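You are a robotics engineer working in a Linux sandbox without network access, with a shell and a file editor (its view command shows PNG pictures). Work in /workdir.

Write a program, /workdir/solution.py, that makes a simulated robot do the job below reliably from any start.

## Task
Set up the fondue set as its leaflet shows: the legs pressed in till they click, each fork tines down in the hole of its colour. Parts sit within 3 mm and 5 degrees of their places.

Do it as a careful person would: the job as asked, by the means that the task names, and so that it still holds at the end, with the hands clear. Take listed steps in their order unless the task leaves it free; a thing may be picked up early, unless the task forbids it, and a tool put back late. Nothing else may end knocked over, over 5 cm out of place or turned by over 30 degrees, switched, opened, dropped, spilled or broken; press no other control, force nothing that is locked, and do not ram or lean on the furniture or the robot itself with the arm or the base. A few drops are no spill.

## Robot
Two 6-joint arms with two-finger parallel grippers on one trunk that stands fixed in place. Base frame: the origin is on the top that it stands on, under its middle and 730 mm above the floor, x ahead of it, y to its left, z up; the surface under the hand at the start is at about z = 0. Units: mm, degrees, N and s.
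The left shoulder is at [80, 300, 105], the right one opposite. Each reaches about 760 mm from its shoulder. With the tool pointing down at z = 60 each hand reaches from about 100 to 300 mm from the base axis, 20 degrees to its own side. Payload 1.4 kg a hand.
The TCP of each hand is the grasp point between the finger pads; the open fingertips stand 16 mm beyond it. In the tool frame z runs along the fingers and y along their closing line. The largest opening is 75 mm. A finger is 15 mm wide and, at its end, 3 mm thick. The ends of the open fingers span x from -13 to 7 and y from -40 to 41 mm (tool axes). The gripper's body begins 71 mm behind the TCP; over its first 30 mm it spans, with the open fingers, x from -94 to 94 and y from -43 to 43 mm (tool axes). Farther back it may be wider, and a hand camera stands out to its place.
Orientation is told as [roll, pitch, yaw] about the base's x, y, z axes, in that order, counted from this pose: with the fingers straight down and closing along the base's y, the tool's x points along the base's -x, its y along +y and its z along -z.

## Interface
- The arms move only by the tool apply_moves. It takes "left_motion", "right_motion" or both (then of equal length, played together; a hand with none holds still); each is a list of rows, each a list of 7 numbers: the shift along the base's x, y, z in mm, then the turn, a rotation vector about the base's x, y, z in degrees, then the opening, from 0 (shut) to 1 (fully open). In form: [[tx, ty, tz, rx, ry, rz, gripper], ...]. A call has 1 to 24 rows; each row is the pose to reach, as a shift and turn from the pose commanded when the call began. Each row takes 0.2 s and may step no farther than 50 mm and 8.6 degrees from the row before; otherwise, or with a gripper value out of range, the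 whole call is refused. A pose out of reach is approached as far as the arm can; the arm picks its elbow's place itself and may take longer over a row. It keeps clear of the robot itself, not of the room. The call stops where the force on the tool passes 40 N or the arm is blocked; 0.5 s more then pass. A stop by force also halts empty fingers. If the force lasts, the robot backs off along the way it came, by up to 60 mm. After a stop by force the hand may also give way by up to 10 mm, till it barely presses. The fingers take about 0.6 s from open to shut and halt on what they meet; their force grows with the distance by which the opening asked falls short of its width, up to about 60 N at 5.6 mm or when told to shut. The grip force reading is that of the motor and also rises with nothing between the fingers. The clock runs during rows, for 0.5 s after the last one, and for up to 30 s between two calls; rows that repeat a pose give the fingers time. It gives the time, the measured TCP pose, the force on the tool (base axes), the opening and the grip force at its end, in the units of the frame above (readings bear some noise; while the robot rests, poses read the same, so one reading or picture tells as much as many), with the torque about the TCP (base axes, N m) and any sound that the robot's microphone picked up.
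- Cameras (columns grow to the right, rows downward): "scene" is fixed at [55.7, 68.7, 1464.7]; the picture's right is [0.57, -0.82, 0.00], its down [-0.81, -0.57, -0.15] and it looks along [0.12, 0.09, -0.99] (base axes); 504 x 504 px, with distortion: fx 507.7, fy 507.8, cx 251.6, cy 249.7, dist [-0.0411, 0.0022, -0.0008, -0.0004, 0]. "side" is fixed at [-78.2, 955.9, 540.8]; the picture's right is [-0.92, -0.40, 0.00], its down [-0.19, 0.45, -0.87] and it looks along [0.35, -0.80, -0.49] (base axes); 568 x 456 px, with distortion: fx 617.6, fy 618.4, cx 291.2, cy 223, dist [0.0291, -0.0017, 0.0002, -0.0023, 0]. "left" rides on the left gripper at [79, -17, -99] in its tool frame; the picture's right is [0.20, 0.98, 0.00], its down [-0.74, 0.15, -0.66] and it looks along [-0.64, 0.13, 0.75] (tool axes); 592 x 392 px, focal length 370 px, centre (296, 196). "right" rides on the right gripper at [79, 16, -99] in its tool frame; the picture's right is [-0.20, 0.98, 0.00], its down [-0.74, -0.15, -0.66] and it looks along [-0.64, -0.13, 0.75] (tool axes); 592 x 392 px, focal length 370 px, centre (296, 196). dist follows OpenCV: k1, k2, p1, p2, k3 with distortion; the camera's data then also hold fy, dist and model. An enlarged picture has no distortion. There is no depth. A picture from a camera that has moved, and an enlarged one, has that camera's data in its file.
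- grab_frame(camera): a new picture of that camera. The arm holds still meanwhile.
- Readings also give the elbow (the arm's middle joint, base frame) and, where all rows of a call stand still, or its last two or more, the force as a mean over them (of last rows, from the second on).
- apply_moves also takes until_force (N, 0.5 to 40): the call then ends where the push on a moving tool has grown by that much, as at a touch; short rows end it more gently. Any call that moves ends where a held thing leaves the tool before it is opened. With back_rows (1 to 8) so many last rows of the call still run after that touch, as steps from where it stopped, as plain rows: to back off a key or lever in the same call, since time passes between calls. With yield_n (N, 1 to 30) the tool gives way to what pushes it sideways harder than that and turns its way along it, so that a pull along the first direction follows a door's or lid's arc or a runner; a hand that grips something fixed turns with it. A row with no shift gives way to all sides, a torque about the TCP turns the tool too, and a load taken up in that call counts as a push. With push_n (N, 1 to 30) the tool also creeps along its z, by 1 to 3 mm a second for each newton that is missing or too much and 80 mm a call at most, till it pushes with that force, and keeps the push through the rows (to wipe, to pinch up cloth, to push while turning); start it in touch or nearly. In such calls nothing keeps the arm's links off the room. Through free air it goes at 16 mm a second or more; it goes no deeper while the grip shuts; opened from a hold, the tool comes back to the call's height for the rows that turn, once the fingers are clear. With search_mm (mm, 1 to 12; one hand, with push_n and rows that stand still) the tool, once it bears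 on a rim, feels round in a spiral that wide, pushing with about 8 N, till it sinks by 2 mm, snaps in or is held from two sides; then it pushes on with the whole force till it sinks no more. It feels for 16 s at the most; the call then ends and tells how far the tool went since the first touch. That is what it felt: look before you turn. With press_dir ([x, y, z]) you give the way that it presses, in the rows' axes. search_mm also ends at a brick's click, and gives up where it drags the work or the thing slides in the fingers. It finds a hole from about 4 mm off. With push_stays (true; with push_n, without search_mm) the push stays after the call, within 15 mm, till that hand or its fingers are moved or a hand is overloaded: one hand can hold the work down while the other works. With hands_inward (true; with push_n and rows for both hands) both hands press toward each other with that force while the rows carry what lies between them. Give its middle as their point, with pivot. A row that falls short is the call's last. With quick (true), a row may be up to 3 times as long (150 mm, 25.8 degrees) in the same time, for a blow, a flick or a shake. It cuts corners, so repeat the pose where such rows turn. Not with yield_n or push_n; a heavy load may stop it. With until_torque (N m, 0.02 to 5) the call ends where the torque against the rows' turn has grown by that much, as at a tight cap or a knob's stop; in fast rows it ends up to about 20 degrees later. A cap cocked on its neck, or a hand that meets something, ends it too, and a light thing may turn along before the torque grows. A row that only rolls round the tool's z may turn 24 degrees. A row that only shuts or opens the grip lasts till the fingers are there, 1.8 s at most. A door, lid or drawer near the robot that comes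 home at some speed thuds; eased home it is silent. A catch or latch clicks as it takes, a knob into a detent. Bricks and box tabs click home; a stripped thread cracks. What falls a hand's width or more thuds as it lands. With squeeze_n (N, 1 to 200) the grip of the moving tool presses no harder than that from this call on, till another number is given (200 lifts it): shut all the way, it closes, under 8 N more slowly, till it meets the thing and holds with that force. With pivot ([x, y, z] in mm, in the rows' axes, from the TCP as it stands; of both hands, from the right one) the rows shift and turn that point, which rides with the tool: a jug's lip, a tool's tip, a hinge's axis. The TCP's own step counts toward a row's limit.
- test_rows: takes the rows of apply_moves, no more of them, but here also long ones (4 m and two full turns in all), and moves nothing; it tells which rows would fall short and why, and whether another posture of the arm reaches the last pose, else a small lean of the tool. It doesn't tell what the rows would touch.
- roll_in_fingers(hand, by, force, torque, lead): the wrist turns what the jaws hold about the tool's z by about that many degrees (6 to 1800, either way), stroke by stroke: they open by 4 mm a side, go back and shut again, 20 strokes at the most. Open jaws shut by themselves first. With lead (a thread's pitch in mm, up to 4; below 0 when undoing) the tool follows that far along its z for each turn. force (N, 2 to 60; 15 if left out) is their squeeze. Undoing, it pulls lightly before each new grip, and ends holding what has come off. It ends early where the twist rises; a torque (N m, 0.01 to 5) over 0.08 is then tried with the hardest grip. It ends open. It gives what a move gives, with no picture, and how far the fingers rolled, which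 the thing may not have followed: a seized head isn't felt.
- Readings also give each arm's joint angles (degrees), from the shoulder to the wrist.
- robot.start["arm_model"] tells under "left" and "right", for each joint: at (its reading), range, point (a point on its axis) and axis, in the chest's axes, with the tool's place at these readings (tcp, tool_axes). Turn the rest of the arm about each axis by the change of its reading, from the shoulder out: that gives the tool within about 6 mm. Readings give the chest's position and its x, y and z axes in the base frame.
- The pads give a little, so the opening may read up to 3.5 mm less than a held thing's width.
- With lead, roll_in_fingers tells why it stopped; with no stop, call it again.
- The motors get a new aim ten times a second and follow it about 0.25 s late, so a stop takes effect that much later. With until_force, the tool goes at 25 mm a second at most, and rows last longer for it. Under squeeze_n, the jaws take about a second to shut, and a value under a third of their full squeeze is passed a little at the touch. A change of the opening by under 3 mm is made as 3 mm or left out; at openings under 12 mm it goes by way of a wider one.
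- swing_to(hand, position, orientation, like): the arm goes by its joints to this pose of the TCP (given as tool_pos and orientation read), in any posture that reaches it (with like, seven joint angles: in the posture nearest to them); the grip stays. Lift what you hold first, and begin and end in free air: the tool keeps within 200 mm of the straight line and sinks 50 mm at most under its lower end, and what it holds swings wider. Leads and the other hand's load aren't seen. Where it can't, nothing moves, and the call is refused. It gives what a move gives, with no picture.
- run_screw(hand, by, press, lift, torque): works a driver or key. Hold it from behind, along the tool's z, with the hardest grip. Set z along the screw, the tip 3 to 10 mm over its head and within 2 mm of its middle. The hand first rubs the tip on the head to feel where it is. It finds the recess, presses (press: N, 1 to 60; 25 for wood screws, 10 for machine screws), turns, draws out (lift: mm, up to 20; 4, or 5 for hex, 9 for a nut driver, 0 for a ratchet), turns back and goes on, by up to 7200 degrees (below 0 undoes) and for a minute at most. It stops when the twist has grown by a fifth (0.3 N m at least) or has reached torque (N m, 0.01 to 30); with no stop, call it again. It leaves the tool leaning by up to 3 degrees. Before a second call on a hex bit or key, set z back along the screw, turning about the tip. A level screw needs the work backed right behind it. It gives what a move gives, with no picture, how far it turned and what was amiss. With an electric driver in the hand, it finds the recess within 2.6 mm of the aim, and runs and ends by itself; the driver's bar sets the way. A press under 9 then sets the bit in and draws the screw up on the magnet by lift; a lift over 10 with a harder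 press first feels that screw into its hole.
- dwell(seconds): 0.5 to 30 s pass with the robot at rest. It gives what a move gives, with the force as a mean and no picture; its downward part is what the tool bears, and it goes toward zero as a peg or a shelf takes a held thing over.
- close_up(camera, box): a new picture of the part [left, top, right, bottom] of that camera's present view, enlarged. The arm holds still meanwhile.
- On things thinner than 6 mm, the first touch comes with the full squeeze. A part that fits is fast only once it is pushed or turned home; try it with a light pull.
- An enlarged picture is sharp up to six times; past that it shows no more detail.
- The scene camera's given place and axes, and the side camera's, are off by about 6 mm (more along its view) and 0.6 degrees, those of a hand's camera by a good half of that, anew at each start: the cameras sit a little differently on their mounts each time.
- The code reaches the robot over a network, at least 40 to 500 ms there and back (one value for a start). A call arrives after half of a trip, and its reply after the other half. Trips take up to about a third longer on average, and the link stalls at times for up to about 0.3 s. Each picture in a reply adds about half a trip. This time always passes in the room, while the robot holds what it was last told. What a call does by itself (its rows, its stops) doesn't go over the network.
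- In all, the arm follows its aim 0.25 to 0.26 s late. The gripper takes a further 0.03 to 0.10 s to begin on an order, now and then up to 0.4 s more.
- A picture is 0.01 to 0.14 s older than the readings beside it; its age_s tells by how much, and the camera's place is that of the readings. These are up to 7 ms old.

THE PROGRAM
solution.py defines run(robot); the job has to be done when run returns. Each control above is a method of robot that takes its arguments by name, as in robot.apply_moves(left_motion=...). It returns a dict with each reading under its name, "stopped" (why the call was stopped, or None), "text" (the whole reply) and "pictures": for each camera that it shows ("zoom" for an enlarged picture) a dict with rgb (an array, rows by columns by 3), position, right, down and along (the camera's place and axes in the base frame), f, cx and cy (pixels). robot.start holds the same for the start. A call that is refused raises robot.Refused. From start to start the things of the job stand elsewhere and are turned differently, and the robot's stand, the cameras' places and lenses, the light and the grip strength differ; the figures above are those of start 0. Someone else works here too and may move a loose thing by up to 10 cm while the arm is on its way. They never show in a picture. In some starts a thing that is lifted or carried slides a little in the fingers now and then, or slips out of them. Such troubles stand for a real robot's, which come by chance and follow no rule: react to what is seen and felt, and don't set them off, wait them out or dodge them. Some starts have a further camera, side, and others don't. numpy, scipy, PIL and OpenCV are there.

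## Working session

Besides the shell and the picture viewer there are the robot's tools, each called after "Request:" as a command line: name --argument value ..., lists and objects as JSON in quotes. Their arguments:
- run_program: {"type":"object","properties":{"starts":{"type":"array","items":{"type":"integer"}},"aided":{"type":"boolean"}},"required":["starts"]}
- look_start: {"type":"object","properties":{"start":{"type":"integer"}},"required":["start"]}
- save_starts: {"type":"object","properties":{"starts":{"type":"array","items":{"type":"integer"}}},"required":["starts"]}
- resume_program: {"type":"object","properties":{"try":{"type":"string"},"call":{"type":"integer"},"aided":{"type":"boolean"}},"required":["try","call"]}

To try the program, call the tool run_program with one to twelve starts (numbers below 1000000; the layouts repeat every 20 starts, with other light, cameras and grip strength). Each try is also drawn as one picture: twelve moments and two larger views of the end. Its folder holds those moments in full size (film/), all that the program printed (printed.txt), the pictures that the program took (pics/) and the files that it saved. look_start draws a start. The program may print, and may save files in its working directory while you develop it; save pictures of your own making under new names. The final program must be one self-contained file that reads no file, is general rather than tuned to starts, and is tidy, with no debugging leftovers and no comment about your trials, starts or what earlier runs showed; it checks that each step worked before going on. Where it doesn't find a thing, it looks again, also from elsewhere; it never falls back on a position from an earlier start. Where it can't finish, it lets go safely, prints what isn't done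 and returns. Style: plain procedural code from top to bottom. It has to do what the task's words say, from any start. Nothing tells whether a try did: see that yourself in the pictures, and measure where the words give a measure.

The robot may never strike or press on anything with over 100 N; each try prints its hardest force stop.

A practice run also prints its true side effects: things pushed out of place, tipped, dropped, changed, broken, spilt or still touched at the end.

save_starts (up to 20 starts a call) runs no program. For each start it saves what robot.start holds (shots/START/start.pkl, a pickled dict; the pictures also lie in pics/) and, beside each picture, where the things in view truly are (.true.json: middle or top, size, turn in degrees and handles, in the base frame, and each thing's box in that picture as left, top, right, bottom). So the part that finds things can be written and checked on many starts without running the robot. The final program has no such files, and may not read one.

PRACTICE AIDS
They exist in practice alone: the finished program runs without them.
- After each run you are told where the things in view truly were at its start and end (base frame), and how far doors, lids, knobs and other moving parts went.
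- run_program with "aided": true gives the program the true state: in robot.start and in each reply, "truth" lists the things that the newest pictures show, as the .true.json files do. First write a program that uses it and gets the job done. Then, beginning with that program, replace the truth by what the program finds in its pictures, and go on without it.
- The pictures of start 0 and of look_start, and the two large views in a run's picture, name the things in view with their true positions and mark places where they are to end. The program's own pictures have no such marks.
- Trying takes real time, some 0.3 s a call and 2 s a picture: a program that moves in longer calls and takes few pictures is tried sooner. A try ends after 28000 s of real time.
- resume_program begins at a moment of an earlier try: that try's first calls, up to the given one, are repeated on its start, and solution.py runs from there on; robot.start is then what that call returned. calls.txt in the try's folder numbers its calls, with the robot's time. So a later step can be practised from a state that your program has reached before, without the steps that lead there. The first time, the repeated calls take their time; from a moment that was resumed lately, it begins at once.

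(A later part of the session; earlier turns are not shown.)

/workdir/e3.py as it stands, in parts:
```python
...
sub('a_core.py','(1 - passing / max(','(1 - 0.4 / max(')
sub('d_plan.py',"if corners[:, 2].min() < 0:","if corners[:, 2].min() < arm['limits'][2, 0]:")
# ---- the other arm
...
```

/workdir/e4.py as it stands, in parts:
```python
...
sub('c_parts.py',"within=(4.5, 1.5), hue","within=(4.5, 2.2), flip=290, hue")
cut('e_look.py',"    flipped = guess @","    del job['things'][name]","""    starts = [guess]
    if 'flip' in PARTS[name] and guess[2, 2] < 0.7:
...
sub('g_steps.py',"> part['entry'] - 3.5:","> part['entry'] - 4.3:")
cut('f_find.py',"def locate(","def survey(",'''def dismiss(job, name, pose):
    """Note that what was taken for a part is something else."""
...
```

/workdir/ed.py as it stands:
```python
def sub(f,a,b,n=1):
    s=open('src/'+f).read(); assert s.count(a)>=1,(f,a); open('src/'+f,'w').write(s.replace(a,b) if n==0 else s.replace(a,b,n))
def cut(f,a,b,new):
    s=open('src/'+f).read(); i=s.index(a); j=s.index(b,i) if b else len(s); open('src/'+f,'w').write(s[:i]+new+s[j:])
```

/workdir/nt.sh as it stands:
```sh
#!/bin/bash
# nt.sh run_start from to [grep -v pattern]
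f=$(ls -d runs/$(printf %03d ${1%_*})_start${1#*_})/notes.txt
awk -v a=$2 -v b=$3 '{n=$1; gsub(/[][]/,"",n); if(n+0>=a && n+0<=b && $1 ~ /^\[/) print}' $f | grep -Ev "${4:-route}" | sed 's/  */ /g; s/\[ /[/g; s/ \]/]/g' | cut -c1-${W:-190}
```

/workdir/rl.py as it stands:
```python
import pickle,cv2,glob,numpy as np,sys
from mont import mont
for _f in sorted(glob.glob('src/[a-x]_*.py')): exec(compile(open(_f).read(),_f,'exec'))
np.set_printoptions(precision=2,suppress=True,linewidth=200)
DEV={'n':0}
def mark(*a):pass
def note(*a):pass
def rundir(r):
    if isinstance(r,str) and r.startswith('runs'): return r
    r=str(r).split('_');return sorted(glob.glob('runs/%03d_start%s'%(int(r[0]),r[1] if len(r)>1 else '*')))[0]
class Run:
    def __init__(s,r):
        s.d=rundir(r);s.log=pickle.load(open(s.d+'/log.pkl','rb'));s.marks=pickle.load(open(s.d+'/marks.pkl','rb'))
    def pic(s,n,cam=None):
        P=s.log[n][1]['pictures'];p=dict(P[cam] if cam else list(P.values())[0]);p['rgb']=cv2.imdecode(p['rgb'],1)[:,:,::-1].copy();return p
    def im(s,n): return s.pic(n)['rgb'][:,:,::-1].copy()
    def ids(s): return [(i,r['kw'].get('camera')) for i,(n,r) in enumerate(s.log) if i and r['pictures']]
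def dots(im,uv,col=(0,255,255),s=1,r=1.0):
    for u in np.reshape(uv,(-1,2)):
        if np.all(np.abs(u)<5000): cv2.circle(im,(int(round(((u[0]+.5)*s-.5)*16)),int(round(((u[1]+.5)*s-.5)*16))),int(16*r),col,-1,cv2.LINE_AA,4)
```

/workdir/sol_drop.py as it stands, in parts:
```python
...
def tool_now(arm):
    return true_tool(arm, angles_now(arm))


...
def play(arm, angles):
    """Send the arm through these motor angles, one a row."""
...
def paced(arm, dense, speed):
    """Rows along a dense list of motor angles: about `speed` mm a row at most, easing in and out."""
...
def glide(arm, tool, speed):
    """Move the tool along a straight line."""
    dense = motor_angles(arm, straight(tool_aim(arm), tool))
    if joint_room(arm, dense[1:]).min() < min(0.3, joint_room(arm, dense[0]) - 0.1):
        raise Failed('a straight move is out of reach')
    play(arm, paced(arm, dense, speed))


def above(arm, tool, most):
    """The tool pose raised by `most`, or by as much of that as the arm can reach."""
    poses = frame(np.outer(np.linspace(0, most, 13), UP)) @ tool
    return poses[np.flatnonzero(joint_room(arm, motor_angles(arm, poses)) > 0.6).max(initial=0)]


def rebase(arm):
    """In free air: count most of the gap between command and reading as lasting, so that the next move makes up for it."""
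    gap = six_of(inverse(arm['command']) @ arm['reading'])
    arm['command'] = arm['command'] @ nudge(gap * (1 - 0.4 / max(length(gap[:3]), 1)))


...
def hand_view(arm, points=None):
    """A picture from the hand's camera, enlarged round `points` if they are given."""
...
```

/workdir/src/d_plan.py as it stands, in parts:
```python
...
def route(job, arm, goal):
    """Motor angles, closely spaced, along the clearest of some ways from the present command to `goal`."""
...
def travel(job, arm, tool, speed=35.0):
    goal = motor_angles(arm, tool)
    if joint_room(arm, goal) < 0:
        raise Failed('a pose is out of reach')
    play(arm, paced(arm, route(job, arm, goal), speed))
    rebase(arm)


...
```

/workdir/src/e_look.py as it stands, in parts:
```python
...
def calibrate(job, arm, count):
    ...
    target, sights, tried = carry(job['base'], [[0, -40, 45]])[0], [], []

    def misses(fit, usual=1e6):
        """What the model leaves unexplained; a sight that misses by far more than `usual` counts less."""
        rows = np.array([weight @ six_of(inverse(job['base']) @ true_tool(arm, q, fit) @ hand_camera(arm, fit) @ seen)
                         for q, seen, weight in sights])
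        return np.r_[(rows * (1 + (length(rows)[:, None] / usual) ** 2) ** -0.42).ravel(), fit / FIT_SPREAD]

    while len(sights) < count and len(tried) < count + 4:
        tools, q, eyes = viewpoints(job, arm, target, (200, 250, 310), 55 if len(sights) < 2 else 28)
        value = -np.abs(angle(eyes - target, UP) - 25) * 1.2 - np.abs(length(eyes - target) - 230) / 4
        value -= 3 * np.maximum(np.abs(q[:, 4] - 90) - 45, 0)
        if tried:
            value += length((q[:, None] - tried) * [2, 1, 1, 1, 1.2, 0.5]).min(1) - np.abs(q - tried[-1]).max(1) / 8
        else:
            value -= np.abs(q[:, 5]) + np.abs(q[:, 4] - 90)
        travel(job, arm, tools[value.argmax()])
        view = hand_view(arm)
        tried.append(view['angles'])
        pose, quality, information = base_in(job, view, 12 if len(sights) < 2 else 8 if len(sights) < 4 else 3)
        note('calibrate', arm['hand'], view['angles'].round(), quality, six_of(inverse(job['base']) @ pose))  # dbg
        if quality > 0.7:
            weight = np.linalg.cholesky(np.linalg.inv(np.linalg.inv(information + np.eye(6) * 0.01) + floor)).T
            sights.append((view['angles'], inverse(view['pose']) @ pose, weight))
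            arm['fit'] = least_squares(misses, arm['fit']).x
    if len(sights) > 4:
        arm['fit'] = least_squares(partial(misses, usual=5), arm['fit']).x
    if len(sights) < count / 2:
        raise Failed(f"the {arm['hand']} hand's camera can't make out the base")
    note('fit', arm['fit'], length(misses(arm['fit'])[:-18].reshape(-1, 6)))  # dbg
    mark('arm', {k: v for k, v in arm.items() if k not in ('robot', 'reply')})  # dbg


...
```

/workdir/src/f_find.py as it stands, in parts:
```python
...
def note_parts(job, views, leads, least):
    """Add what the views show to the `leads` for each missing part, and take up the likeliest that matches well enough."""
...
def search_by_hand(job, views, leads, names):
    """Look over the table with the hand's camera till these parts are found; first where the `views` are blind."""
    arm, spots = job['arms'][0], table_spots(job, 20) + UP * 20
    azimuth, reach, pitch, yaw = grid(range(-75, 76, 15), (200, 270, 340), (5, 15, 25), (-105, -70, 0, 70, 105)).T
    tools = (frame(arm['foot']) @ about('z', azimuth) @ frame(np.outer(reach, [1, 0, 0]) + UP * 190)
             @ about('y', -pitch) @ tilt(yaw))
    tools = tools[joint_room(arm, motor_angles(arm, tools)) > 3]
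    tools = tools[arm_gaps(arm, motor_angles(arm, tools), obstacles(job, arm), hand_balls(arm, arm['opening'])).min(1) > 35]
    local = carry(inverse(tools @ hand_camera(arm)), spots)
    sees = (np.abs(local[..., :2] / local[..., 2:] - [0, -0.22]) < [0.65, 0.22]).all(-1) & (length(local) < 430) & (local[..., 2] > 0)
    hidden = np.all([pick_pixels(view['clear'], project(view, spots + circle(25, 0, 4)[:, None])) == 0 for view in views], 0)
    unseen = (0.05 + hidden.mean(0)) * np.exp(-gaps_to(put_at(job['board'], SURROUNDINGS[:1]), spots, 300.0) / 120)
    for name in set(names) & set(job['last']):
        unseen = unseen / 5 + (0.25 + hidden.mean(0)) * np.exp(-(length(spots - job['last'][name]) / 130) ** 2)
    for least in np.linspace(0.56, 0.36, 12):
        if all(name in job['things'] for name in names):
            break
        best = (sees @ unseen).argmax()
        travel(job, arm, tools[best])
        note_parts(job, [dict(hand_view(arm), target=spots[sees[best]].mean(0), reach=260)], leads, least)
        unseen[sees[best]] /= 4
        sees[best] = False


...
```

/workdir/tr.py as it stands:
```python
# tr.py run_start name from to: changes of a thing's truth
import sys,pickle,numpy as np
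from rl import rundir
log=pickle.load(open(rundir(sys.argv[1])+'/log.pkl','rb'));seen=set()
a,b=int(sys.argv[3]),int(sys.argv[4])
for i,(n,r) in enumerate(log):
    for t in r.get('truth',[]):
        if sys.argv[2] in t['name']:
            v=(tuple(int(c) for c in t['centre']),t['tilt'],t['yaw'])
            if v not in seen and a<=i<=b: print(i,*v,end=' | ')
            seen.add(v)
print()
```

View /workdir/v/a.png

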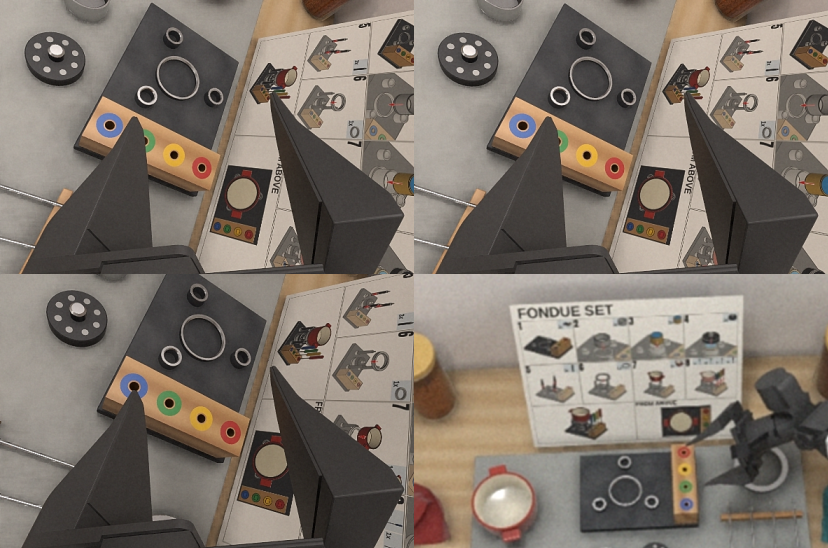

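```bash
cd /workdir && python3 - <<'E'
from ed import *
sub('d_plan.py','''    play(arm, paced(arm, route(job, arm, goal), speed))
    rebase(arm)
''','''    play(arm, [*paced(arm, route(job, arm, goal), speed), goal, goal])  # the last rows let it come to rest for a picture
    rebase(arm)


def reaches(job, arm, tool):
    """Travel to a pose that the job can do without. Returns whether the arm got there."""
    try:
        travel(job, arm, tool)
        return True
    except Failed:
        glide(arm, above(arm, tool_now(arm), 40), 10)
        return False
''')
sub('e_look.py','''        travel(job, arm, tools[value.argmax()])
        view = hand_view(arm)
        tried.append(view['angles'])
''','''        tried.append(q[value.argmax()])
        if not reaches(job, arm, tools[value.argmax()]):
            continue
        view = hand_view(arm)
''')
sub('e_look.py','''            arm['fit'] = least_squares(misses, arm['fit']).x
    if len''','''            result = least_squares(misses, arm['fit'])
            if result.cost < 200:
                arm['fit'] = result.x
            else:  # the sights contradict each other
                del sights[-1 if len(sights) > 2 else 0:]
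    if len''')
sub('e_look.py',"len(tried) < count + 4","len(tried) < count + 6")
sub('f_find.py','''        travel(job, arm, tools[best])
        note_parts(job, [dict(hand_view(arm), target=spots[sees[best]].mean(0), reach=260)], leads, least)
        unseen[sees[best]] /= 4
''','''        if reaches(job, arm, tools[best]):
            note_parts(job, [dict(hand_view(arm), target=spots[sees[best]].mean(0), reach=260)], leads, least)
            unseen[sees[best]] /= 4
''')
E
python3 tr.py 22_111 cup 30 400 | cut -c1-900; python3 tr.py 22_111 "r lid" 0 400 | cut -c1-400; grep FAILED runs/022_start111/notes.txt | head -4;  n=$(grep "FAILED.*stopped on" runs/022_start111/notes.txt | head -1 | sed 's/^\[\([0-9]*\)\].*/\1/'); W=200 ./nt.sh 22_111 $((n-14)) $((n+6)) 'route|evidence|viewpoints'
```

```text
68 (296, -37, 66) 0 -169.0 | 70 (335, -60, 34) 28 -173.0 | 336 (333, -59, 37) 20 -175.0 | 337 (332, -60, 81) 20 -175.0 | 339 (276, -251, 57) 1 145.0 | 341 (277, -252, 40) 1 144.0 | 342 (273, -251, 94) 2 144.0 | 343 (276, -252, 57) 1 144.0 | 345 (275, -252, 40) 1 144.0 | 346 (271, -253, 95) 1 144.0 | 347 (275, -251, 57) 1 144.0 | 350 (271, -252, 93) 1 144.0 | 351 (276, -253, 58) 0 144.0 | 354 (271, -253, 94) 2 144.0 | 355 (277, -252, 56) 1 144.0 | 357 (276, -252, 40) 1 144.0 | 358 (271, -253, 94) 1 144.0 | 359 (275, -252, 57) 1 144.0 | 362 (272, -253, 92) 1 144.0 | 363 (275, -253, 58) 1 144.0 | 364 (275, -253, 57) 1 144.0 | 365 (275, -252, 40) 1 143.0 | 366 (271, -253, 93) 2 143.0 | 367 (276, -253, 58) 1 143.0 | 369 (275, -253, 40) 1 143.0 | 370 (273, -253, 94) 1 143.0 | 371 (278, -251, 57) 1 143.0 | 372 (278, -251, 56) 1 143.0 | 373 (276, -252, 39) 1 143.0 | 374 (271, -254, 87) 2 142.0 |
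0 (300, -129, 25) 0 101.0 | 327 (274, -202, 25) 0 98.0 | 328 (270, -214, 25) 0 98.0 | 381 (270, -213, 25) 0 98.0 | 
[71] FAILED cup the cup slipped out of the fingers
[147] FAILED cup the cup is no longer where it was
[341] FAILED cup the arm was stopped on its way
[345] FAILED cup the arm was stopped on its way
[327] play right 11 1189.60 at [315.99 -64.72 79.38] lag [0.42 -0.32 0.] F [-0.8, -1.0, 1.8] w 70.20 0.00 
[329] play right 13 1193.00 at [338.71 -43.93 81.5] lag [-0.79 0.57 0.91] F [-3.0, -2.8, -0.9] w 70.20 0.00 
[330] part cup 2 0.55 0.33 [2.42 -1.7 9.19 5.05 -21.25 0.] [341.88 -57.81 20.48]
[330] in place? cup [-94.83 76.78 -7.4] [4.9 -21.28 0.92]
[330] grasp cup [5, 0] 0.95 0.99
[331] play right 20 1198.60 at [332.03 -60.22 103.27] lag [-0.13 -0.16 -2.34] F [2.1, 2.8, 0.7] w 70.20 0.20 
[332] part cup 1 0.70 0.38 [3.22 2.46 -1.49 -0.01 -0. -0.01] [345.1 -55.36 18.99]
[333] play right 6 1201.00 at [335.84 -57.96 75.96] lag [0.53 -0.37 1.77] F [-1.2, 0.7, 0.8] w 70.20 0.00 
[334] part cup 1 0.59 0.28 [0.2 -1.97 -1.15 0.01 -0. 0.01] [345.3 -57.32 17.84]
[335] play right 6 1203.20 at [334.94 -58.52 43.96] lag [-0.69 1.13 0.92] F [-0.2, 0.8, 1.2] w 70.20 0.10 
[336] play right 2 1204.50 at [334.5 -57.94 42.14] lag [-1.19 1.73 -0.88] F [-0.9, -0.1, -1.3] w 50.80 50.80 
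[337] play right 7 1206.60 at [334.18 -59.34 86.25] lag [-1.43 0.29 -1.8] F [0.3, 0.2, -2.6] w 50.80 51.20 
[338] held cup near [-2.06 -0.06 -3.11 0.06 -0.6 -0.01] gain 2.86 0.63 [-3.37 -0.72 -6.34 -0.18 -0.05 -0.03]
[338] place cup 36 -1.00 [433.81 -135.29 27.3 0. 0. -0.56]
[338] place cup 648 0.99 [280. -250. 10. 0. 0. -40.]
[339] play right 10 1211.80 at [277.05 -248.83 62.21] lag [-0.54 1.08 2.46] F [3.6, 1.1, 1.0] w 50.80 50.60 
[340] held cup near [1.09 0.25 -1.1 -0.42 0.9 0.] gain 0.99 0.76 [1.1 0.31 -1.07 -0.57 0.99 -0.03]
[341] play right 9 1215.40 at [277.69 -249.8 43.89] lag [0.2 -0.23 16.18] F [-1.8, -0.1, 3.1] w 50.80 50.70 stops so far: 1, the hardest at 44 N | stopped in row 9 (right hand): the force on the tool 
[341] FAILED cup the arm was stopped on its way
[342] play right 8 1217.60 at [274.87 -249.28 99.31] lag [-2.85 0.61 0.08] F [-0.3, -0.4, -3.5] w 50.80 51.10 stops so far: 1, the hardest at 44 N
[342] place cup 36 -1.00 [433.81 -135.29 27.3 0. 0. -0.56]
[342] place cup 648 0.99 [280. -250. 10. 0. 0. -40.]
[343] play right 3 1221.30 at [277.22 -250.66 61.06] lag [-0.34 -1.12 1.16] F [-0.2, 0.5, 1.9] w 50.80 50.60 stops so far: 1, the hardest at 44 N
[344] held cup near [1.12 0.33 -1.1 -0.29 0.48 -0.02] gain 1.00 0.75 [1.15 0.34 -1.14 -0.33 0.52 -0.05]
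[345] play right 9 1225.00 at [275.21 -249.99 44.06] lag [-2.3 -0.33 16.18] F [0.7, -0.6, 5.0] w 50.80 50.70 stops so far: 2, the hardest at 44 N | stopped in row 9 (right hand): the force on the tool
[345] FAILED cup the arm was stopped on its way
[346] play right 8 1227.20 at [272.96 -250.62 100.17] lag [-2.25 -0.69 0.78] F [-0.7, -0.3, -1.3] w 50.80 50.60 stops so far: 2, the hardest at 44 N
[346] place cup 36 -1.00 [433.81 -135.29 27.3 0. 0. -0.56]
[346] place cup 648 0.99 [280. -250. 10. 0. 0. -40.]
[347] play right 3 1230.80 at [275.76 -249.13 61.3] lag [-1.84 0.68 1.26] F [-1.0, -0.5, 1.5] w 50.80 50.20 stops so far: 2, the hardest at 44 N
```

```bash
cd /workdir && python3 tr.py 22_113 "leg" 215 330 | cut -c1-1300; grep FAILED runs/022_start113/notes.txt | cut -c1-60 | head -8;  n=$(grep "FAILED leg.*slipped" runs/022_start113/notes.txt | head -1 | sed 's/^\[\([0-9]*\)\].*/\1/'); W=150 ./nt.sh 22_113 $((n+12)) $((n+48)) 'route|evidence|viewpoints' | cut -c1-140
```

```text
215 (236, 429, 60) 0 -90.0 | 216 (236, 430, 115) 0 -90.0 | 218 (283, 226, 18) 90 53.0 | 219 (230, 157, 18) 90 53.0 | 220 (230, 156, 18) 90 53.0 | 244 (229, 155, 18) 90 52.0 | 245 (231, 155, 70) 90 52.0 | 247 (394, 215, 106) 2 48.0 | 248 (401, 216, 98) 1 49.0 | 249 (401, 215, 97) 1 49.0 | 257 (401, 214, 92) 1 49.0 | 260 (403, 214, 88) 1 48.0 | 261 (402, 214, 142) 1 48.0 | 262 (233, 154, 71) 91 54.0 | 263 (234, 154, 71) 91 54.0 | 264 (398, 214, 112) 3 47.0 | 265 (399, 214, 98) 2 48.0 | 267 (399, 214, 97) 2 48.0 | 269 (399, 214, 97) 3 48.0 | 274 (402, 214, 96) 1 48.0 | 275 (402, 212, 96) 1 48.0 | 276 (402, 213, 97) 1 48.0 | 278 (402, 214, 87) 1 48.0 | 279 (406, 213, 87) 5 47.0 | 280 (406, 215, 141) 5 46.0 | 281 (233, 155, 74) 99 58.0 | 283 (399, 214, 110) 2 47.0 | 284 (399, 215, 96) 1 47.0 | 288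 (398, 214, 96) 1 47.0 | 290 (398, 214, 95) 1 47.0 | 292 (401, 215, 86) 0 47.0 | 293 (401, 215, 86) 1 47.0 | 295 (401, 215, 87) 1 47.0 | 297 (405, 214, 88) 3 47.0 | 298 (403, 213, 144) 2 46.0 | 299 (236, 152, 77) 104 62.0 | 301 (271, 337, 57) 90 50.0 | 302 (273, 340, 18) 90 50.0 | 315 (272, 340, 18) 90 50.0 | 316 (277, 340, 18) 90 50.0 | 
[83] FAILED tin the tin slipped out of the fingers
[219] FAILED leg 3 the leg 3 slipped out of the fingers
[260] FAILED leg 3 the leg 3 doesn't go down
[279] FAILED leg 3 the leg 3 doesn't click
[297] FAILED leg 3 the leg 3 doesn't go down
[316] FAILED leg 3 the leg 3 slipped out of the fingers
[357] FAILED leg 3 the leg 3 doesn't go down
[372] FAILED leg 3 the leg 3 doesn't go down
[232] leads leg 3 0.50 0.67[235. 145. 18.]89 0.67[220. 157. 18.]89 0.54[210. 168. 8.]89
[233] play left 19 459.10 at [266.82 292.62 212.17] lag [-0.93 -2.14 1.02] F [-3.0, -1.0, -3.6] w 14.10 0.10 
[234] play right 19 463.60 at [263.83 -309.95 209.12] lag [0.07 0.57 -0.09] F [0.0, -0.8, -0.1] w 75.00 0.10 
[235] play left 11 467.50 at [214.82 161.67 102.5] lag [0.1 -2.56 3.38] F [0.3, 0.2, 1.1] w 14.10 0.00 
[237] play left 17 471.80 at [234.69 146.58 64.03] lag [-2.66 -0.44 -3.06] F [2.5, -0.3, 2.1] w 14.10 0.10 
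[238] part leg 3 2 0.85 0.51 [1.16 1.72 0.76 0.59 1.16 0.53] [196.81 177.44 19.88]
[238] part leg 3 2 0.74 0.38 [-8.43 9.21 0.07 -0.77 -0.09 0.72] [261.98 127.98 18.54]
[238] in place? leg 3 [-199.12 -37.15 -22.43] [122.91 -11.39 120.15]
[238] grasp leg 3 [18, 15] 0.05 0.98
[239] play left 14 476.90 at [251.1 137.36 81.68] lag [1.18 0.55 -0.13] F [-2.5, 2.3, -0.3] w 34.10 0.00 
[240] part leg 3 1 0.95 0.86 [-1.12 0.66 -1.73 0.01 0.02 -0.29] [195.83 178.31 17.05]
[241] play left 4 478.80 at [247.98 137.3 68.87] lag [-0.74 -0.08 1.33] F [-0.5, 0.4, 1.1] w 34.10 0.10 
[242] part leg 3 1 0.92 0.86 [-0. 0.43 -0.69 0. 0. -0.13] [195.89 178.84 16.36]
[243] play left 8 481.50 at [249.59 137. 27.67] lag [0.9 -0.79 0.83] F [3.7, -4.2, 5.9] w 34.10 0.00 
[244] play left 2 482.80 at [248.86 136.83 27.41] lag [0.2 -0.99 0.63] F [-0.7, 0.6, 4.2] w 14.70 55.20 
[245] play left 8 485.10 at [251.58 136.21 79.98] lag [2.9 -1.55 -1.9] F [0.8, -0.7, -2.6] w 14.70 54.90 
[246] held leg 3 near [0.19 0.37 -0.79 -0.21 -0.14 -0.05] gain 1.00 1.01 [0.46 0.31 -0.96 -0.36 -0.47 -0.07]
[246] place leg 3 36 0.98 [407.04 206.08 28. 0. 0. 169.7]
[247] play left 20 490.40 at [392.25 208.88 127.77] lag [-4.8 1.29 -3.62] F [0.2, -0.1, -1.5] w 14.70 55.20 
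[248] play left 4 491.90 at [397.81 207.96 119.13] lag [0.94 0.42 1.63] F [2.5, 0.4, 0.9] w 14.70 55.30 
[248] bring 22 [-0.79 -0.84 23.63 -0.21 -0.06 0.17]
[250] play right 16 496.60 at [269.57 98.09 175.02] lag [0.75 -1.54 0.15] F [-3.5, -5.1, -3.1] w 75.00 0.20 
[252] play right 24 502.40 at [413.03 66.96 218.46] lag [-1. 0.64 0.76] F [-5.8, -5.0, -4.2] w 75.00 0.10 
[253] play right 1 503.50 at [414.31 67.99 220.74] lag [-1.7 0.72 1.46] F [3.5, 4.6, 3.8] w 75.00 0.10 
[255] play right 24 509.30 at [310.01 -285.79 210.28] lag [1.61 1.18 0.41] F [4.2, 1.5, 2.6] w 75.00 0.00 
[256] play right 5 510.90 at [264.93 -309.95 208.63] lag [1.17 0.57 -0.59] F [-0.1, 0.3, -0.4] w 75.00 0.10 
[256] base 0.90 [1.32 0.64 0.22 -0.05 0.07 -0.05]
[256] base 0.92 [-0.33 -1.06 -0.06 -0.11 0.17 0.08]
[256] part leg 3 2 0.57 0.45 [1.35 0.32 -0.44 -0.1 1.51 0.2] [406.03 206.82 50.72]
[257] play left 3 512.90 at [398.01 208.36 113.41] lag [0.37 1.27 -0.23] F [-3.3, -0.7, -0.5] w 14.70 54.90 
[257] bring 17 [-0.23 -1.25 16.79 0.1 0.09 0.22]
[258] play left 2 514.00 at [397.75 207.25 113.19] lag [0.07 0.17 -0.43] F [-0.5, -0.9, -2.1] w 14.70 54.70 
[258] bring 17 [-0.05 -0.14 16.56 0.01 -0.02 -0.29]
[260] play left 4 515.70 at [399.55 206.97 108.12] lag [2.02 -0.11 4.43] F [0.0, -0.1, 4.8] w 14.70 55.00 
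[260] bring 7 [-2.82 -0.31 11.63 -0.08 0.77 -0.09]
[260] FAILED leg 3 the leg 3 doesn't go down
[261] play left 8 518.00 at [400.17 207.36 163.62] lag [0.64 0.39 0.48] F [-0.2, -0.2, -4.5] w 14.70 55.10 
[262] play left 21 522.90 at [252.95 135.01 80.36] lag [1.3 -1.1 0.2] F [-2.6, 2.5, -0.8] w 14.70 54.80 
[263] held leg 3 near [-1.17 -0.33 0.08 0.32 0.12 -0.4] gain 1.02 1.00 [-2.05 -0.23 0.43 0.42 1.36 -0.58]
[263] place leg 3 36 0.98 [407.04 206.08 28. 0. 0. 169.7]
[264] play left 21 528.60 at [396.82 207.9 132.9] lag [-1.03 0.81 0.38] F [0.0, -0.3, 1.1] w 14.70 55.40 
[265] play left 5 530.20 at [396.67 206.62 119.1] lag [-1.09 -0.46 0.54] F [-0.3, 1.0, 1.2] w 14.70 54.80 
[265] bring 22 [1.51 0.57 22.39 -0.11 -0.53 -0.34]
[267] play right 16 534.80 at [266.47 99.28 172.82] lag [-0.1 0.41 -1.09] F [-2.0, -4.2, -1.4] w 75.00 0.10 
```

```bash
cd /workdir && W=130 ./nt.sh 22_111 72 200 'route|evidence|viewpoints|play|leads [^c]' | head -32
```

```text
[85] leads cup 0.50 0.51[333. -58. 28.]0 0.48[332. -58. 28.]0 0.36[333. -58. 20.]179
[91] part cup 2 0.43 0.21 [4.56 -0.52 5.6 -1.84 -18.28 -0.] [342.98 -58.96 16.52]
[91] part cup 2 0.43 0.27 [10.42 7.61 -18.02 -9.84 -11.81 0.] [346.86 -53.32 -7.38]
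[104] leads cup 0.50 0.59[257. -353. 36.]89 0.53[438. -133. 53.]89 0.42[43. 222. 26.]89
[110] part cup 2 0.59 0.50 [-1.83 1.26 -9.26 11.33 -3.35 0.42] [255.7 -368.89 23.2]
[110] part cup 2 0.59 0.42 [-1.49 -0.79 -9.23 3.45 3.2 1.47] [255.57 -343.33 27.86]
[110] part cup 2 0.61 0.53 [-1.5 1.27 -10.06 7.42 -0.4 -0.26] [255.72 -369.08 23.62]
[110] part cup 2 0.63 0.49 [-1.51 -1.66 -10.88 -0.88 2.61 -2.49] [256.75 -344.19 24.82]
[123] leads cup 0.50 0.28[353. -70. 36.]89 0.21[342. -118. 36.]89 0.16[438. -133. 53.]89
[127] leads cup 0.56 0.48[417. -143. 53.]89 0.43[430. -147. 53.]89 0.42[462. -88. 45.]0
[129] leads cup 0.54 0.48[417. -143. 53.]89 0.43[430. -147. 53.]89 0.42[462. -88. 45.]0
[132] leads cup 0.52 0.48[417. -143. 53.]89 0.43[430. -147. 53.]89 0.42[462. -88. 45.]0
[135] leads cup 0.51 0.48[417. -143. 53.]89 0.43[430. -147. 53.]89 0.42[462. -88. 45.]0
[137] leads cup 0.49 0.48[417. -143. 53.]89 0.44[416. -135. 53.]89 0.43[430. -147. 53.]89
[140] leads cup 0.47 0.48[417. -143. 53.]89 0.44[416. -135. 53.]89 0.43[430. -147. 53.]89
[144] part cup 2 0.47 0.34 [12.04 9.07 -7.22 -0.62 -15.14 -5.36] [412.25 -128.93 41.17]
[144] part cup 2 0.47 0.33 [10.52 9.14 4.95 10.37 17.27 2.54] [436.42 -134.64 52.17]
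[144] in place? cup [-4.91 1.64 19.44] [18.29 -69.04 12.78]
[144] grasp cup [35, 8] 0.80 0.87
[147] part cup 1 0.13 0.11 [-1.14 -0.68 -2.27 0. -0. 0.] [435.28 -135.32 49.9]
[147] FAILED cup the cup is no longer where it was
[152] part cup 2 0.37 0.23 [7.38 1.11 -9.24 -11.63 2.5 -6.86] [443.09 -136.69 42.98]
[152] part cup 2 0.38 0.16 [-4.68 3.43 -9.14 -0.35 -10.37 0.37] [404.67 -127.84 48.88]
[152] part cup 2 0.43 0.26 [9.33 -1.73 -20.43 1.28 23.72 -9.61] [441.41 -138.67 25.46]
[152] part cup 2 0.56 0.28 [6.62 -2.6 -19.64 1.34 10.15 -0.74] [418.07 -133.74 44.47]
[165] leads cup 0.50 0.20[341. -117. 36.]89 0.17[437. -133. 53.]89 0.13[325. -94. 36.]89
[169] leads cup 0.56 0.53[421. -140. 53.]89 0.48[487. -219. 53.]89 0.42[513. -221. 36.]89
[171] leads cup 0.54 0.53[421. -140. 53.]89 0.48[487. -219. 53.]89 0.42[513. -221. 36.]89
[174] leads cup 0.52 0.53[421. -140. 53.]89 0.48[487. -219. 53.]89 0.42[513. -221. 36.]89
[179] part cup 2 0.23 0.13 [1.72 9.84 -8.7 -2.05 9.79 -4.06] [439.88 -127.45 41.17]
[179] part cup 2 0.41 0.22 [-1.89 9.37 -8.34 -3.05 4.22 -3.71] [408.9 -132.16 46.15]
[179] part cup 2 0.38 0.22 [7.89 5.84 -17.68 -5.26 28.63 9.99] [442.84 -127.72 26.67]
```

```bash
cd /workdir && ls && wc -l src/*.py && cat mk.sh && cat ed.py && cat src/a_core.py
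```

```text
__pycache__
ba1.pkl
ba1.py
cal1.pkl
cal1.py
cal2.py
cal3.py
cal4.pkl
cal4.py
cal5.py
cal6.py
chk.py
dims.py
dims1.py
drop_hook.txt
e1.py
e2.py
e3.py
e4.py
ed.py
fk.py
fk2.py
fk3.py
fk_search.py
fr.py
g1.py
geo.py
kin.py
lay.py
lg.py
mk.sh
mont.py
mv.py
nt.sh
p1.py
p2.py
ph.py
pics
probe_lib.py
pt.py
res.py
rl.py
runs
shots
show.py
sl1.pkl
sl1.py
sl2.pkl
sl2.py
sl3.py
sl4.py
sl5.py
slides.py
sol_drop.py
solution.py
sp.py
src
src_bak1
src_bak2
src_bak3
src_bak4
src_bak5
src_bak6
start0
t1.py
t10.py
t11.py
t12.py
t13.py
t14.py
t15.py
t16.py
t17.py
t18.py
t19.py
t19.sh
t2.py
t20.py
t21.py
t22.py
t23.py
t24.py
t25.py
t26.py
t27.py
t28.py
t29.py
t3.py
t4.py
t5.py
t6.py
t7.py
t8.py
t9.py
tr.py
v
vis.npy
  282 src/a_core.py
  250 src/b_vision.py
  139 src/c_parts.py
  189 src/d_plan.py
  245 src/e_look.py
  185 src/f_find.py
  245 src/g_steps.py
  100 src/h_job.py
   45 src/z_dev.py
 1680 total
#!/bin/bash
cd /workdir; cat src/[a-x]_*.py "$@" src/z_dev.py > solution.py && python3 -m py_compile solution.py && wc -l solution.py
python3 chk.py
def sub(f,a,b,n=1):
    s=open('src/'+f).read(); assert s.count(a)>=1,(f,a); open('src/'+f,'w').write(s.replace(a,b) if n==0 else s.replace(a,b,n))
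def cut(f,a,b,new):
    s=open('src/'+f).read(); i=s.index(a); j=s.index(b,i) if b else len(s); open('src/'+f,'w').write(s[:i]+new+s[j:])
from functools import partial

import cv2
import numpy as np
from scipy.ndimage import map_coordinates
from scipy.optimize import least_squares
from scipy.spatial.transform import Rotation

# ------------------------------------------------------------------ geometry

DOWN = np.diag([-1.0, 1.0, -1.0, 1.0])
UP = np.array([0.0, 0.0, 1.0])


class Failed(Exception):
    """A step did not work; the message says why."""


def frame(place=(0, 0, 0), turn=(0, 0, 0)):
    """Pose(s) from a place and a rotation vector in degrees."""
    place, turn = np.broadcast_arrays(np.asarray(place, float), np.asarray(turn, float))
    pose = np.tile(np.eye(4), place.shape[:-1] + (1, 1))
    pose[..., :3, :3] = Rotation.from_rotvec(turn.reshape(-1, 3) * np.pi / 180).as_matrix().reshape(turn.shape + (3,))
    pose[..., :3, 3] = place
    return pose


def about(axis, degrees):
    """Rotation(s) about the x, y or z axis."""
    return frame(turn=np.multiply.outer(degrees, np.eye(3)['xyz'.index(axis)]))


def tilt(yaw, pitch=0, roll=0):
    """The tool pointing down, leant forward by `pitch` and turned by `yaw`."""
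    return about('z', yaw) @ about('y', -np.asarray(pitch)) @ about('x', roll) @ DOWN


def nudge(six):
    return frame(six[..., :3], six[..., 3:])


def six_of(pose):
    turn = Rotation.from_matrix(pose[..., :3, :3]).as_rotvec(degrees=True)
    return np.concatenate([pose[..., :3, 3], turn], -1)


def inverse(pose):
    return np.linalg.inv(pose)


def carry(pose, points):
    """Points moved by a pose, or by each of several poses."""
    return np.asarray(points, float) @ np.swapaxes(pose[..., :3, :3], -1, -2) + pose[..., None, :3, 3]


def raised(pose, height):
    return frame([0, 0, height]) @ pose


def length(vectors):
    return np.linalg.norm(vectors, axis=-1)


def unit(vectors):
    return vectors / (length(vectors)[..., None] + 1e-12)


def heading(vector):
    return np.degrees(np.arctan2(vector[1], vector[0]))


def angle(a, b):
    return np.degrees(np.arccos(np.clip((unit(a) * unit(b)).sum(-1), -1, 1)))


def swung(pose, axis, direction):
    """The pose turned the shortest way, about its origin, till one of its axes has that direction."""
    turn = unit(np.cross(pose[:3, axis], direction)) * angle(pose[:3, axis], direction)
    return frame(pose[:3, 3], turn) @ frame(-pose[:3, 3]) @ pose


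def circle(radius, z=0.0, count=16):
    a = np.linspace(0, 2 * np.pi, count, endpoint=False)
    return np.stack([radius * np.cos(a), radius * np.sin(a), np.full(count, float(z))], 1)


def grid(*axes):
    return np.stack(np.meshgrid(*axes, indexing='ij'), -1).reshape(-1, len(axes)).astype(float)


# ------------------------------------------------------------------ the arm's model

JOINTS = [0, 1, 3, 4, 5, 6]
# What is calibrated, with its expected size: joint zeros, the arm's mount, the camera's mount.
FIT_SPREAD = np.array([2, 1, 1, 4, 4, 4, 12, 12, 8, 0.6, 0.6, 0.01, 3, 3, 5, 0.3, 0.3, 0.3])


def read_tool(reply, hand):
    turn = Rotation.from_euler('xyz', reply[hand + '_orientation'], degrees=True).as_rotvec(degrees=True)
    return frame(reply[hand + '_tool_pos'], turn) @ DOWN


def read_camera(picture):
    axes = np.array([picture['right'], picture['down'], picture['along']]).T
    return frame(picture['position'], Rotation.from_matrix(axes).as_rotvec(degrees=True))


def describe_arm(robot, hand):
    """Link lengths, limits and present state of one arm."""
    model = robot.start['arm_model'][hand]
    chest = np.array(robot.start['chest position'])
    points, axes = np.array(model['point'])[JOINTS] + chest, np.array(model['axis'])[JOINTS]
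    angles = np.array(model['at'])[JOINTS]
    wrist = points[5] + axes[5] * (axes[5] @ (points[4] - points[5]))
    forearm = points[3] - points[2]
    tool = read_tool(robot.start, hand)
    camera = inverse(tool) @ read_camera(robot.start['pictures'][hand])
    camera[:3, 3] = [79, 16.4 * np.sign(camera[1, 3]), -100.3]
    crank, limits = angle(forearm, UP) - angles[1] - angles[2], np.array(model['range'], float)[JOINTS]
    limits[2, 0] = max(limits[2, 0], 6 - crank)
    return {
        'robot': robot, 'hand': hand, 'sign': np.sign(axes[0, 2]),
        'foot': np.array([*points[0, :2], 0]), 'shoulder': (length((points[1] - points[0])[:2]), points[1, 2]),
        'links': (length(points[2] - points[1]), length(forearm), length(wrist - points[3])),
        'crank': crank, 'limits': limits, 'wrist': np.array(model['tool_axes']) @ (wrist - chest - model['tcp']),
        'camera': camera, 'fit': np.zeros(len(FIT_SPREAD)),
        'command': tool, 'reading': tool, 'reply': robot.start, 'opening': 75.0, 'holds': None, 'held': None,
        'seen': None, 'lifted': tool, 'slid': False, 'lost': False, 'clicked': False}


def link_points(arm, q):
    """Shoulder, elbow and the two wrist joints for joint angles q."""
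    azimuth = np.radians(arm['sign'] * q[..., 0])
    slopes = np.radians([q[..., 1], q[..., 1] + q[..., 2] + arm['crank'], q[..., 1:4].sum(-1)])
    radius, z = (np.full(azimuth.shape, v) for v in arm['shoulder'])
    points = []
    for link, slope in zip((0, *arm['links']), (0, *slopes)):
        radius, z = radius + link * np.sin(slope), z + link * np.cos(slope)
        points.append(arm['foot'] + np.stack([radius * np.cos(azimuth), radius * np.sin(azimuth), z], -1))
    return np.stack(points, -2)


def forward(arm, q):
    sign = arm['sign']
    return (frame(link_points(arm, q)[..., 3, :]) @ about('z', sign * q[..., 0]) @ about('y', q[..., 1:4].sum(-1) - 180)
            @ about('x', sign * (90 - q[..., 4])) @ about('z', -sign * q[..., 5]) @ DOWN @ frame(-arm['wrist']))


def backward(arm, tool):
    """Joint angles for tool pose(s); the elbow's angle is out of range where it can't reach."""
    upper, fore, short = arm['links']
    wrist = carry(tool, [arm['wrist']])[..., 0, :] - arm['foot']
    azimuth = np.degrees(np.arctan2(wrist[..., 1], wrist[..., 0]))
    rest = (about('z', -azimuth) @ tool @ DOWN)[..., :3, :3]
    pitch = np.arctan2(rest[..., 0, 2], rest[..., 2, 2])
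    swing = np.degrees(np.arcsin(np.clip(rest[..., 1, 2], -1, 1)))
    roll = np.degrees(np.arctan2(rest[..., 1, 0], rest[..., 1, 1]))
    out = length(wrist[..., :2]) + short * np.sin(pitch) - arm['shoulder'][0]
    high = wrist[..., 2] + short * np.cos(pitch) - arm['shoulder'][1]
    cosine = (out ** 2 + high ** 2 - upper ** 2 - fore ** 2) / (2 * upper * fore)
    bend = np.arccos(np.clip(cosine, -1, 1))
    lean = np.degrees(np.arctan2(out, high) - np.arctan2(fore * np.sin(bend), upper + fore * np.cos(bend)))
    elbow = np.degrees(bend) - arm['crank']
    sign = arm['sign']
    return np.stack([sign * azimuth, lean, elbow, np.degrees(pitch) + 180 - lean - elbow,
                     90 + sign * swing, -sign * roll], -1)


def mount(arm, fit):
    return frame(arm['foot']) @ nudge(fit[6:12]) @ frame(-arm['foot'])


def true_tool(arm, q, fit=None):
    """Where the tool truly is when the motors read q."""
    fit = arm['fit'] if fit is None else fit
    return mount(arm, fit) @ forward(arm, q + fit[:6])


def hand_camera(arm, fit=None):
    """The hand camera's true pose in the tool's frame."""
    return arm['camera'] @ nudge((arm['fit'] if fit is None else fit)[12:])


def motor_angles(arm, tool):
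    return backward(arm, inverse(mount(arm, arm['fit'])) @ tool) - arm['fit'][:6]


def joint_room(arm, q):
    """Degrees left to the nearest joint limit."""
    return np.minimum(q - arm['limits'][:, 0], arm['limits'][:, 1] - q).min(-1)


def angles_now(arm):
    return backward(arm, arm['reading'])


def tool_now(arm):
    return true_tool(arm, angles_now(arm))


def width_now(arm):
    return arm['reply'][arm['hand'] + '_width']


def tool_aim(arm):
    return true_tool(arm, backward(arm, arm['command']))


def held_up(arm):
    """How far the hand is held above its command, which tells how hard it presses."""
    return (tool_now(arm) - tool_aim(arm))[2, 3]


# ------------------------------------------------------------------ moving

def play(arm, angles):
    """Send the arm through these motor angles, one a row."""
    hand, poses = arm['hand'], forward(arm, np.array(angles))
    for first in range(0, len(poses), 24):
        part = poses[first:first + 24]
        turns = six_of(part @ inverse(arm['command']))[:, 3:]
        rows = np.c_[part[:, :3, 3] - arm['command'][:3, 3], turns, np.full(len(part), arm['opening'] / 75)]
        try:
            reply = arm['robot'].apply_moves(**{hand + '_motion': rows.tolist()})
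        except arm['robot'].Refused as why:
            raise Failed(f'a move was refused ({why})')
        arm.update(reply=reply, reading=read_tool(reply, hand), command=part[-1])
        note('play', hand, len(part), reply['clock'], 'at', tool_now(arm)[:3, 3], 'lag', arm['reading'][:3, 3] - part[-1][:3, 3], 'F', reply[hand + '_contact_force'], 'w', reply[hand + '_width'], reply[hand + '_grasp_force'], extra(reply))  # dbg
        arm['clicked'] |= any(word in str(reply.get('heard')) for word in ('snap', 'click'))
        stopped = reply['stopped'] or 'out of reach' in reply['text']
        if stopped:
            arm['command'] = arm['reading']
        if arm['holds'] and arm['opening'] == 0 and width_now(arm) < PARTS[arm['holds']]['width'] * 0.4:
            name, arm['holds'], arm['lost'] = arm['holds'], None, True
            raise Failed(f'the {name} slipped out of the fingers')
        if stopped:
            raise Failed('the arm was stopped on its way')


def paced(arm, dense, speed):
    """Rows along a dense list of motor angles: about `speed` mm a row at most, easing in and out."""
    poses = forward(arm, dense)
    steps = six_of(inverse(poses[:-1]) @ poses[1:])
    joint_steps = np.abs(np.diff(dense, axis=0)).max(1)
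    cost = np.max([length(steps[:, :3]) / speed, length(steps[:, 3:]) / 6.5, joint_steps / 9], 0)
    cost = np.r_[0, np.cumsum(cost + 1e-9)]
    count = int(cost[-1] * 1.15) + 2
    rate = np.minimum(np.minimum(np.arange(1, count + 1), np.arange(count, 0, -1)) / 2, 1)
    marks = np.cumsum(rate) / rate.sum() * cost[-1]
    return np.stack([np.interp(marks, cost, joint) for joint in dense.T], 1)


def straight(start, end, count=24):
    """Poses along a straight line."""
    share = np.linspace(0, 1, count)[:, None]
    return start @ nudge(share * six_of(inverse(start) @ end))


def glide(arm, tool, speed):
    """Move the tool along a straight line."""
    dense = motor_angles(arm, straight(tool_aim(arm), tool))
    if joint_room(arm, dense[1:]).min() < min(0.3, joint_room(arm, dense[0]) - 0.1):
        raise Failed('a straight move is out of reach')
    play(arm, paced(arm, dense, speed))


def above(arm, tool, most):
    """The tool pose raised by `most`, or by as much of that as the arm can reach."""
    poses = frame(np.outer(np.linspace(0, most, 13), UP)) @ tool
    return poses[np.flatnonzero(joint_room(arm, motor_angles(arm, poses)) > 0.6).max(initial=0)]


def rebase(arm):
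    """In free air: count most of the gap between command and reading as lasting, so that the next move makes up for it."""
    gap = six_of(inverse(arm['command']) @ arm['reading'])
    arm['command'] = arm['command'] @ nudge(gap * (1 - 0.4 / max(length(gap[:3]), 1)))


def set_opening(arm, opening):
    arm['opening'] = float(opening)
    play(arm, [backward(arm, arm['command'])] * 2)
    return width_now(arm)
```

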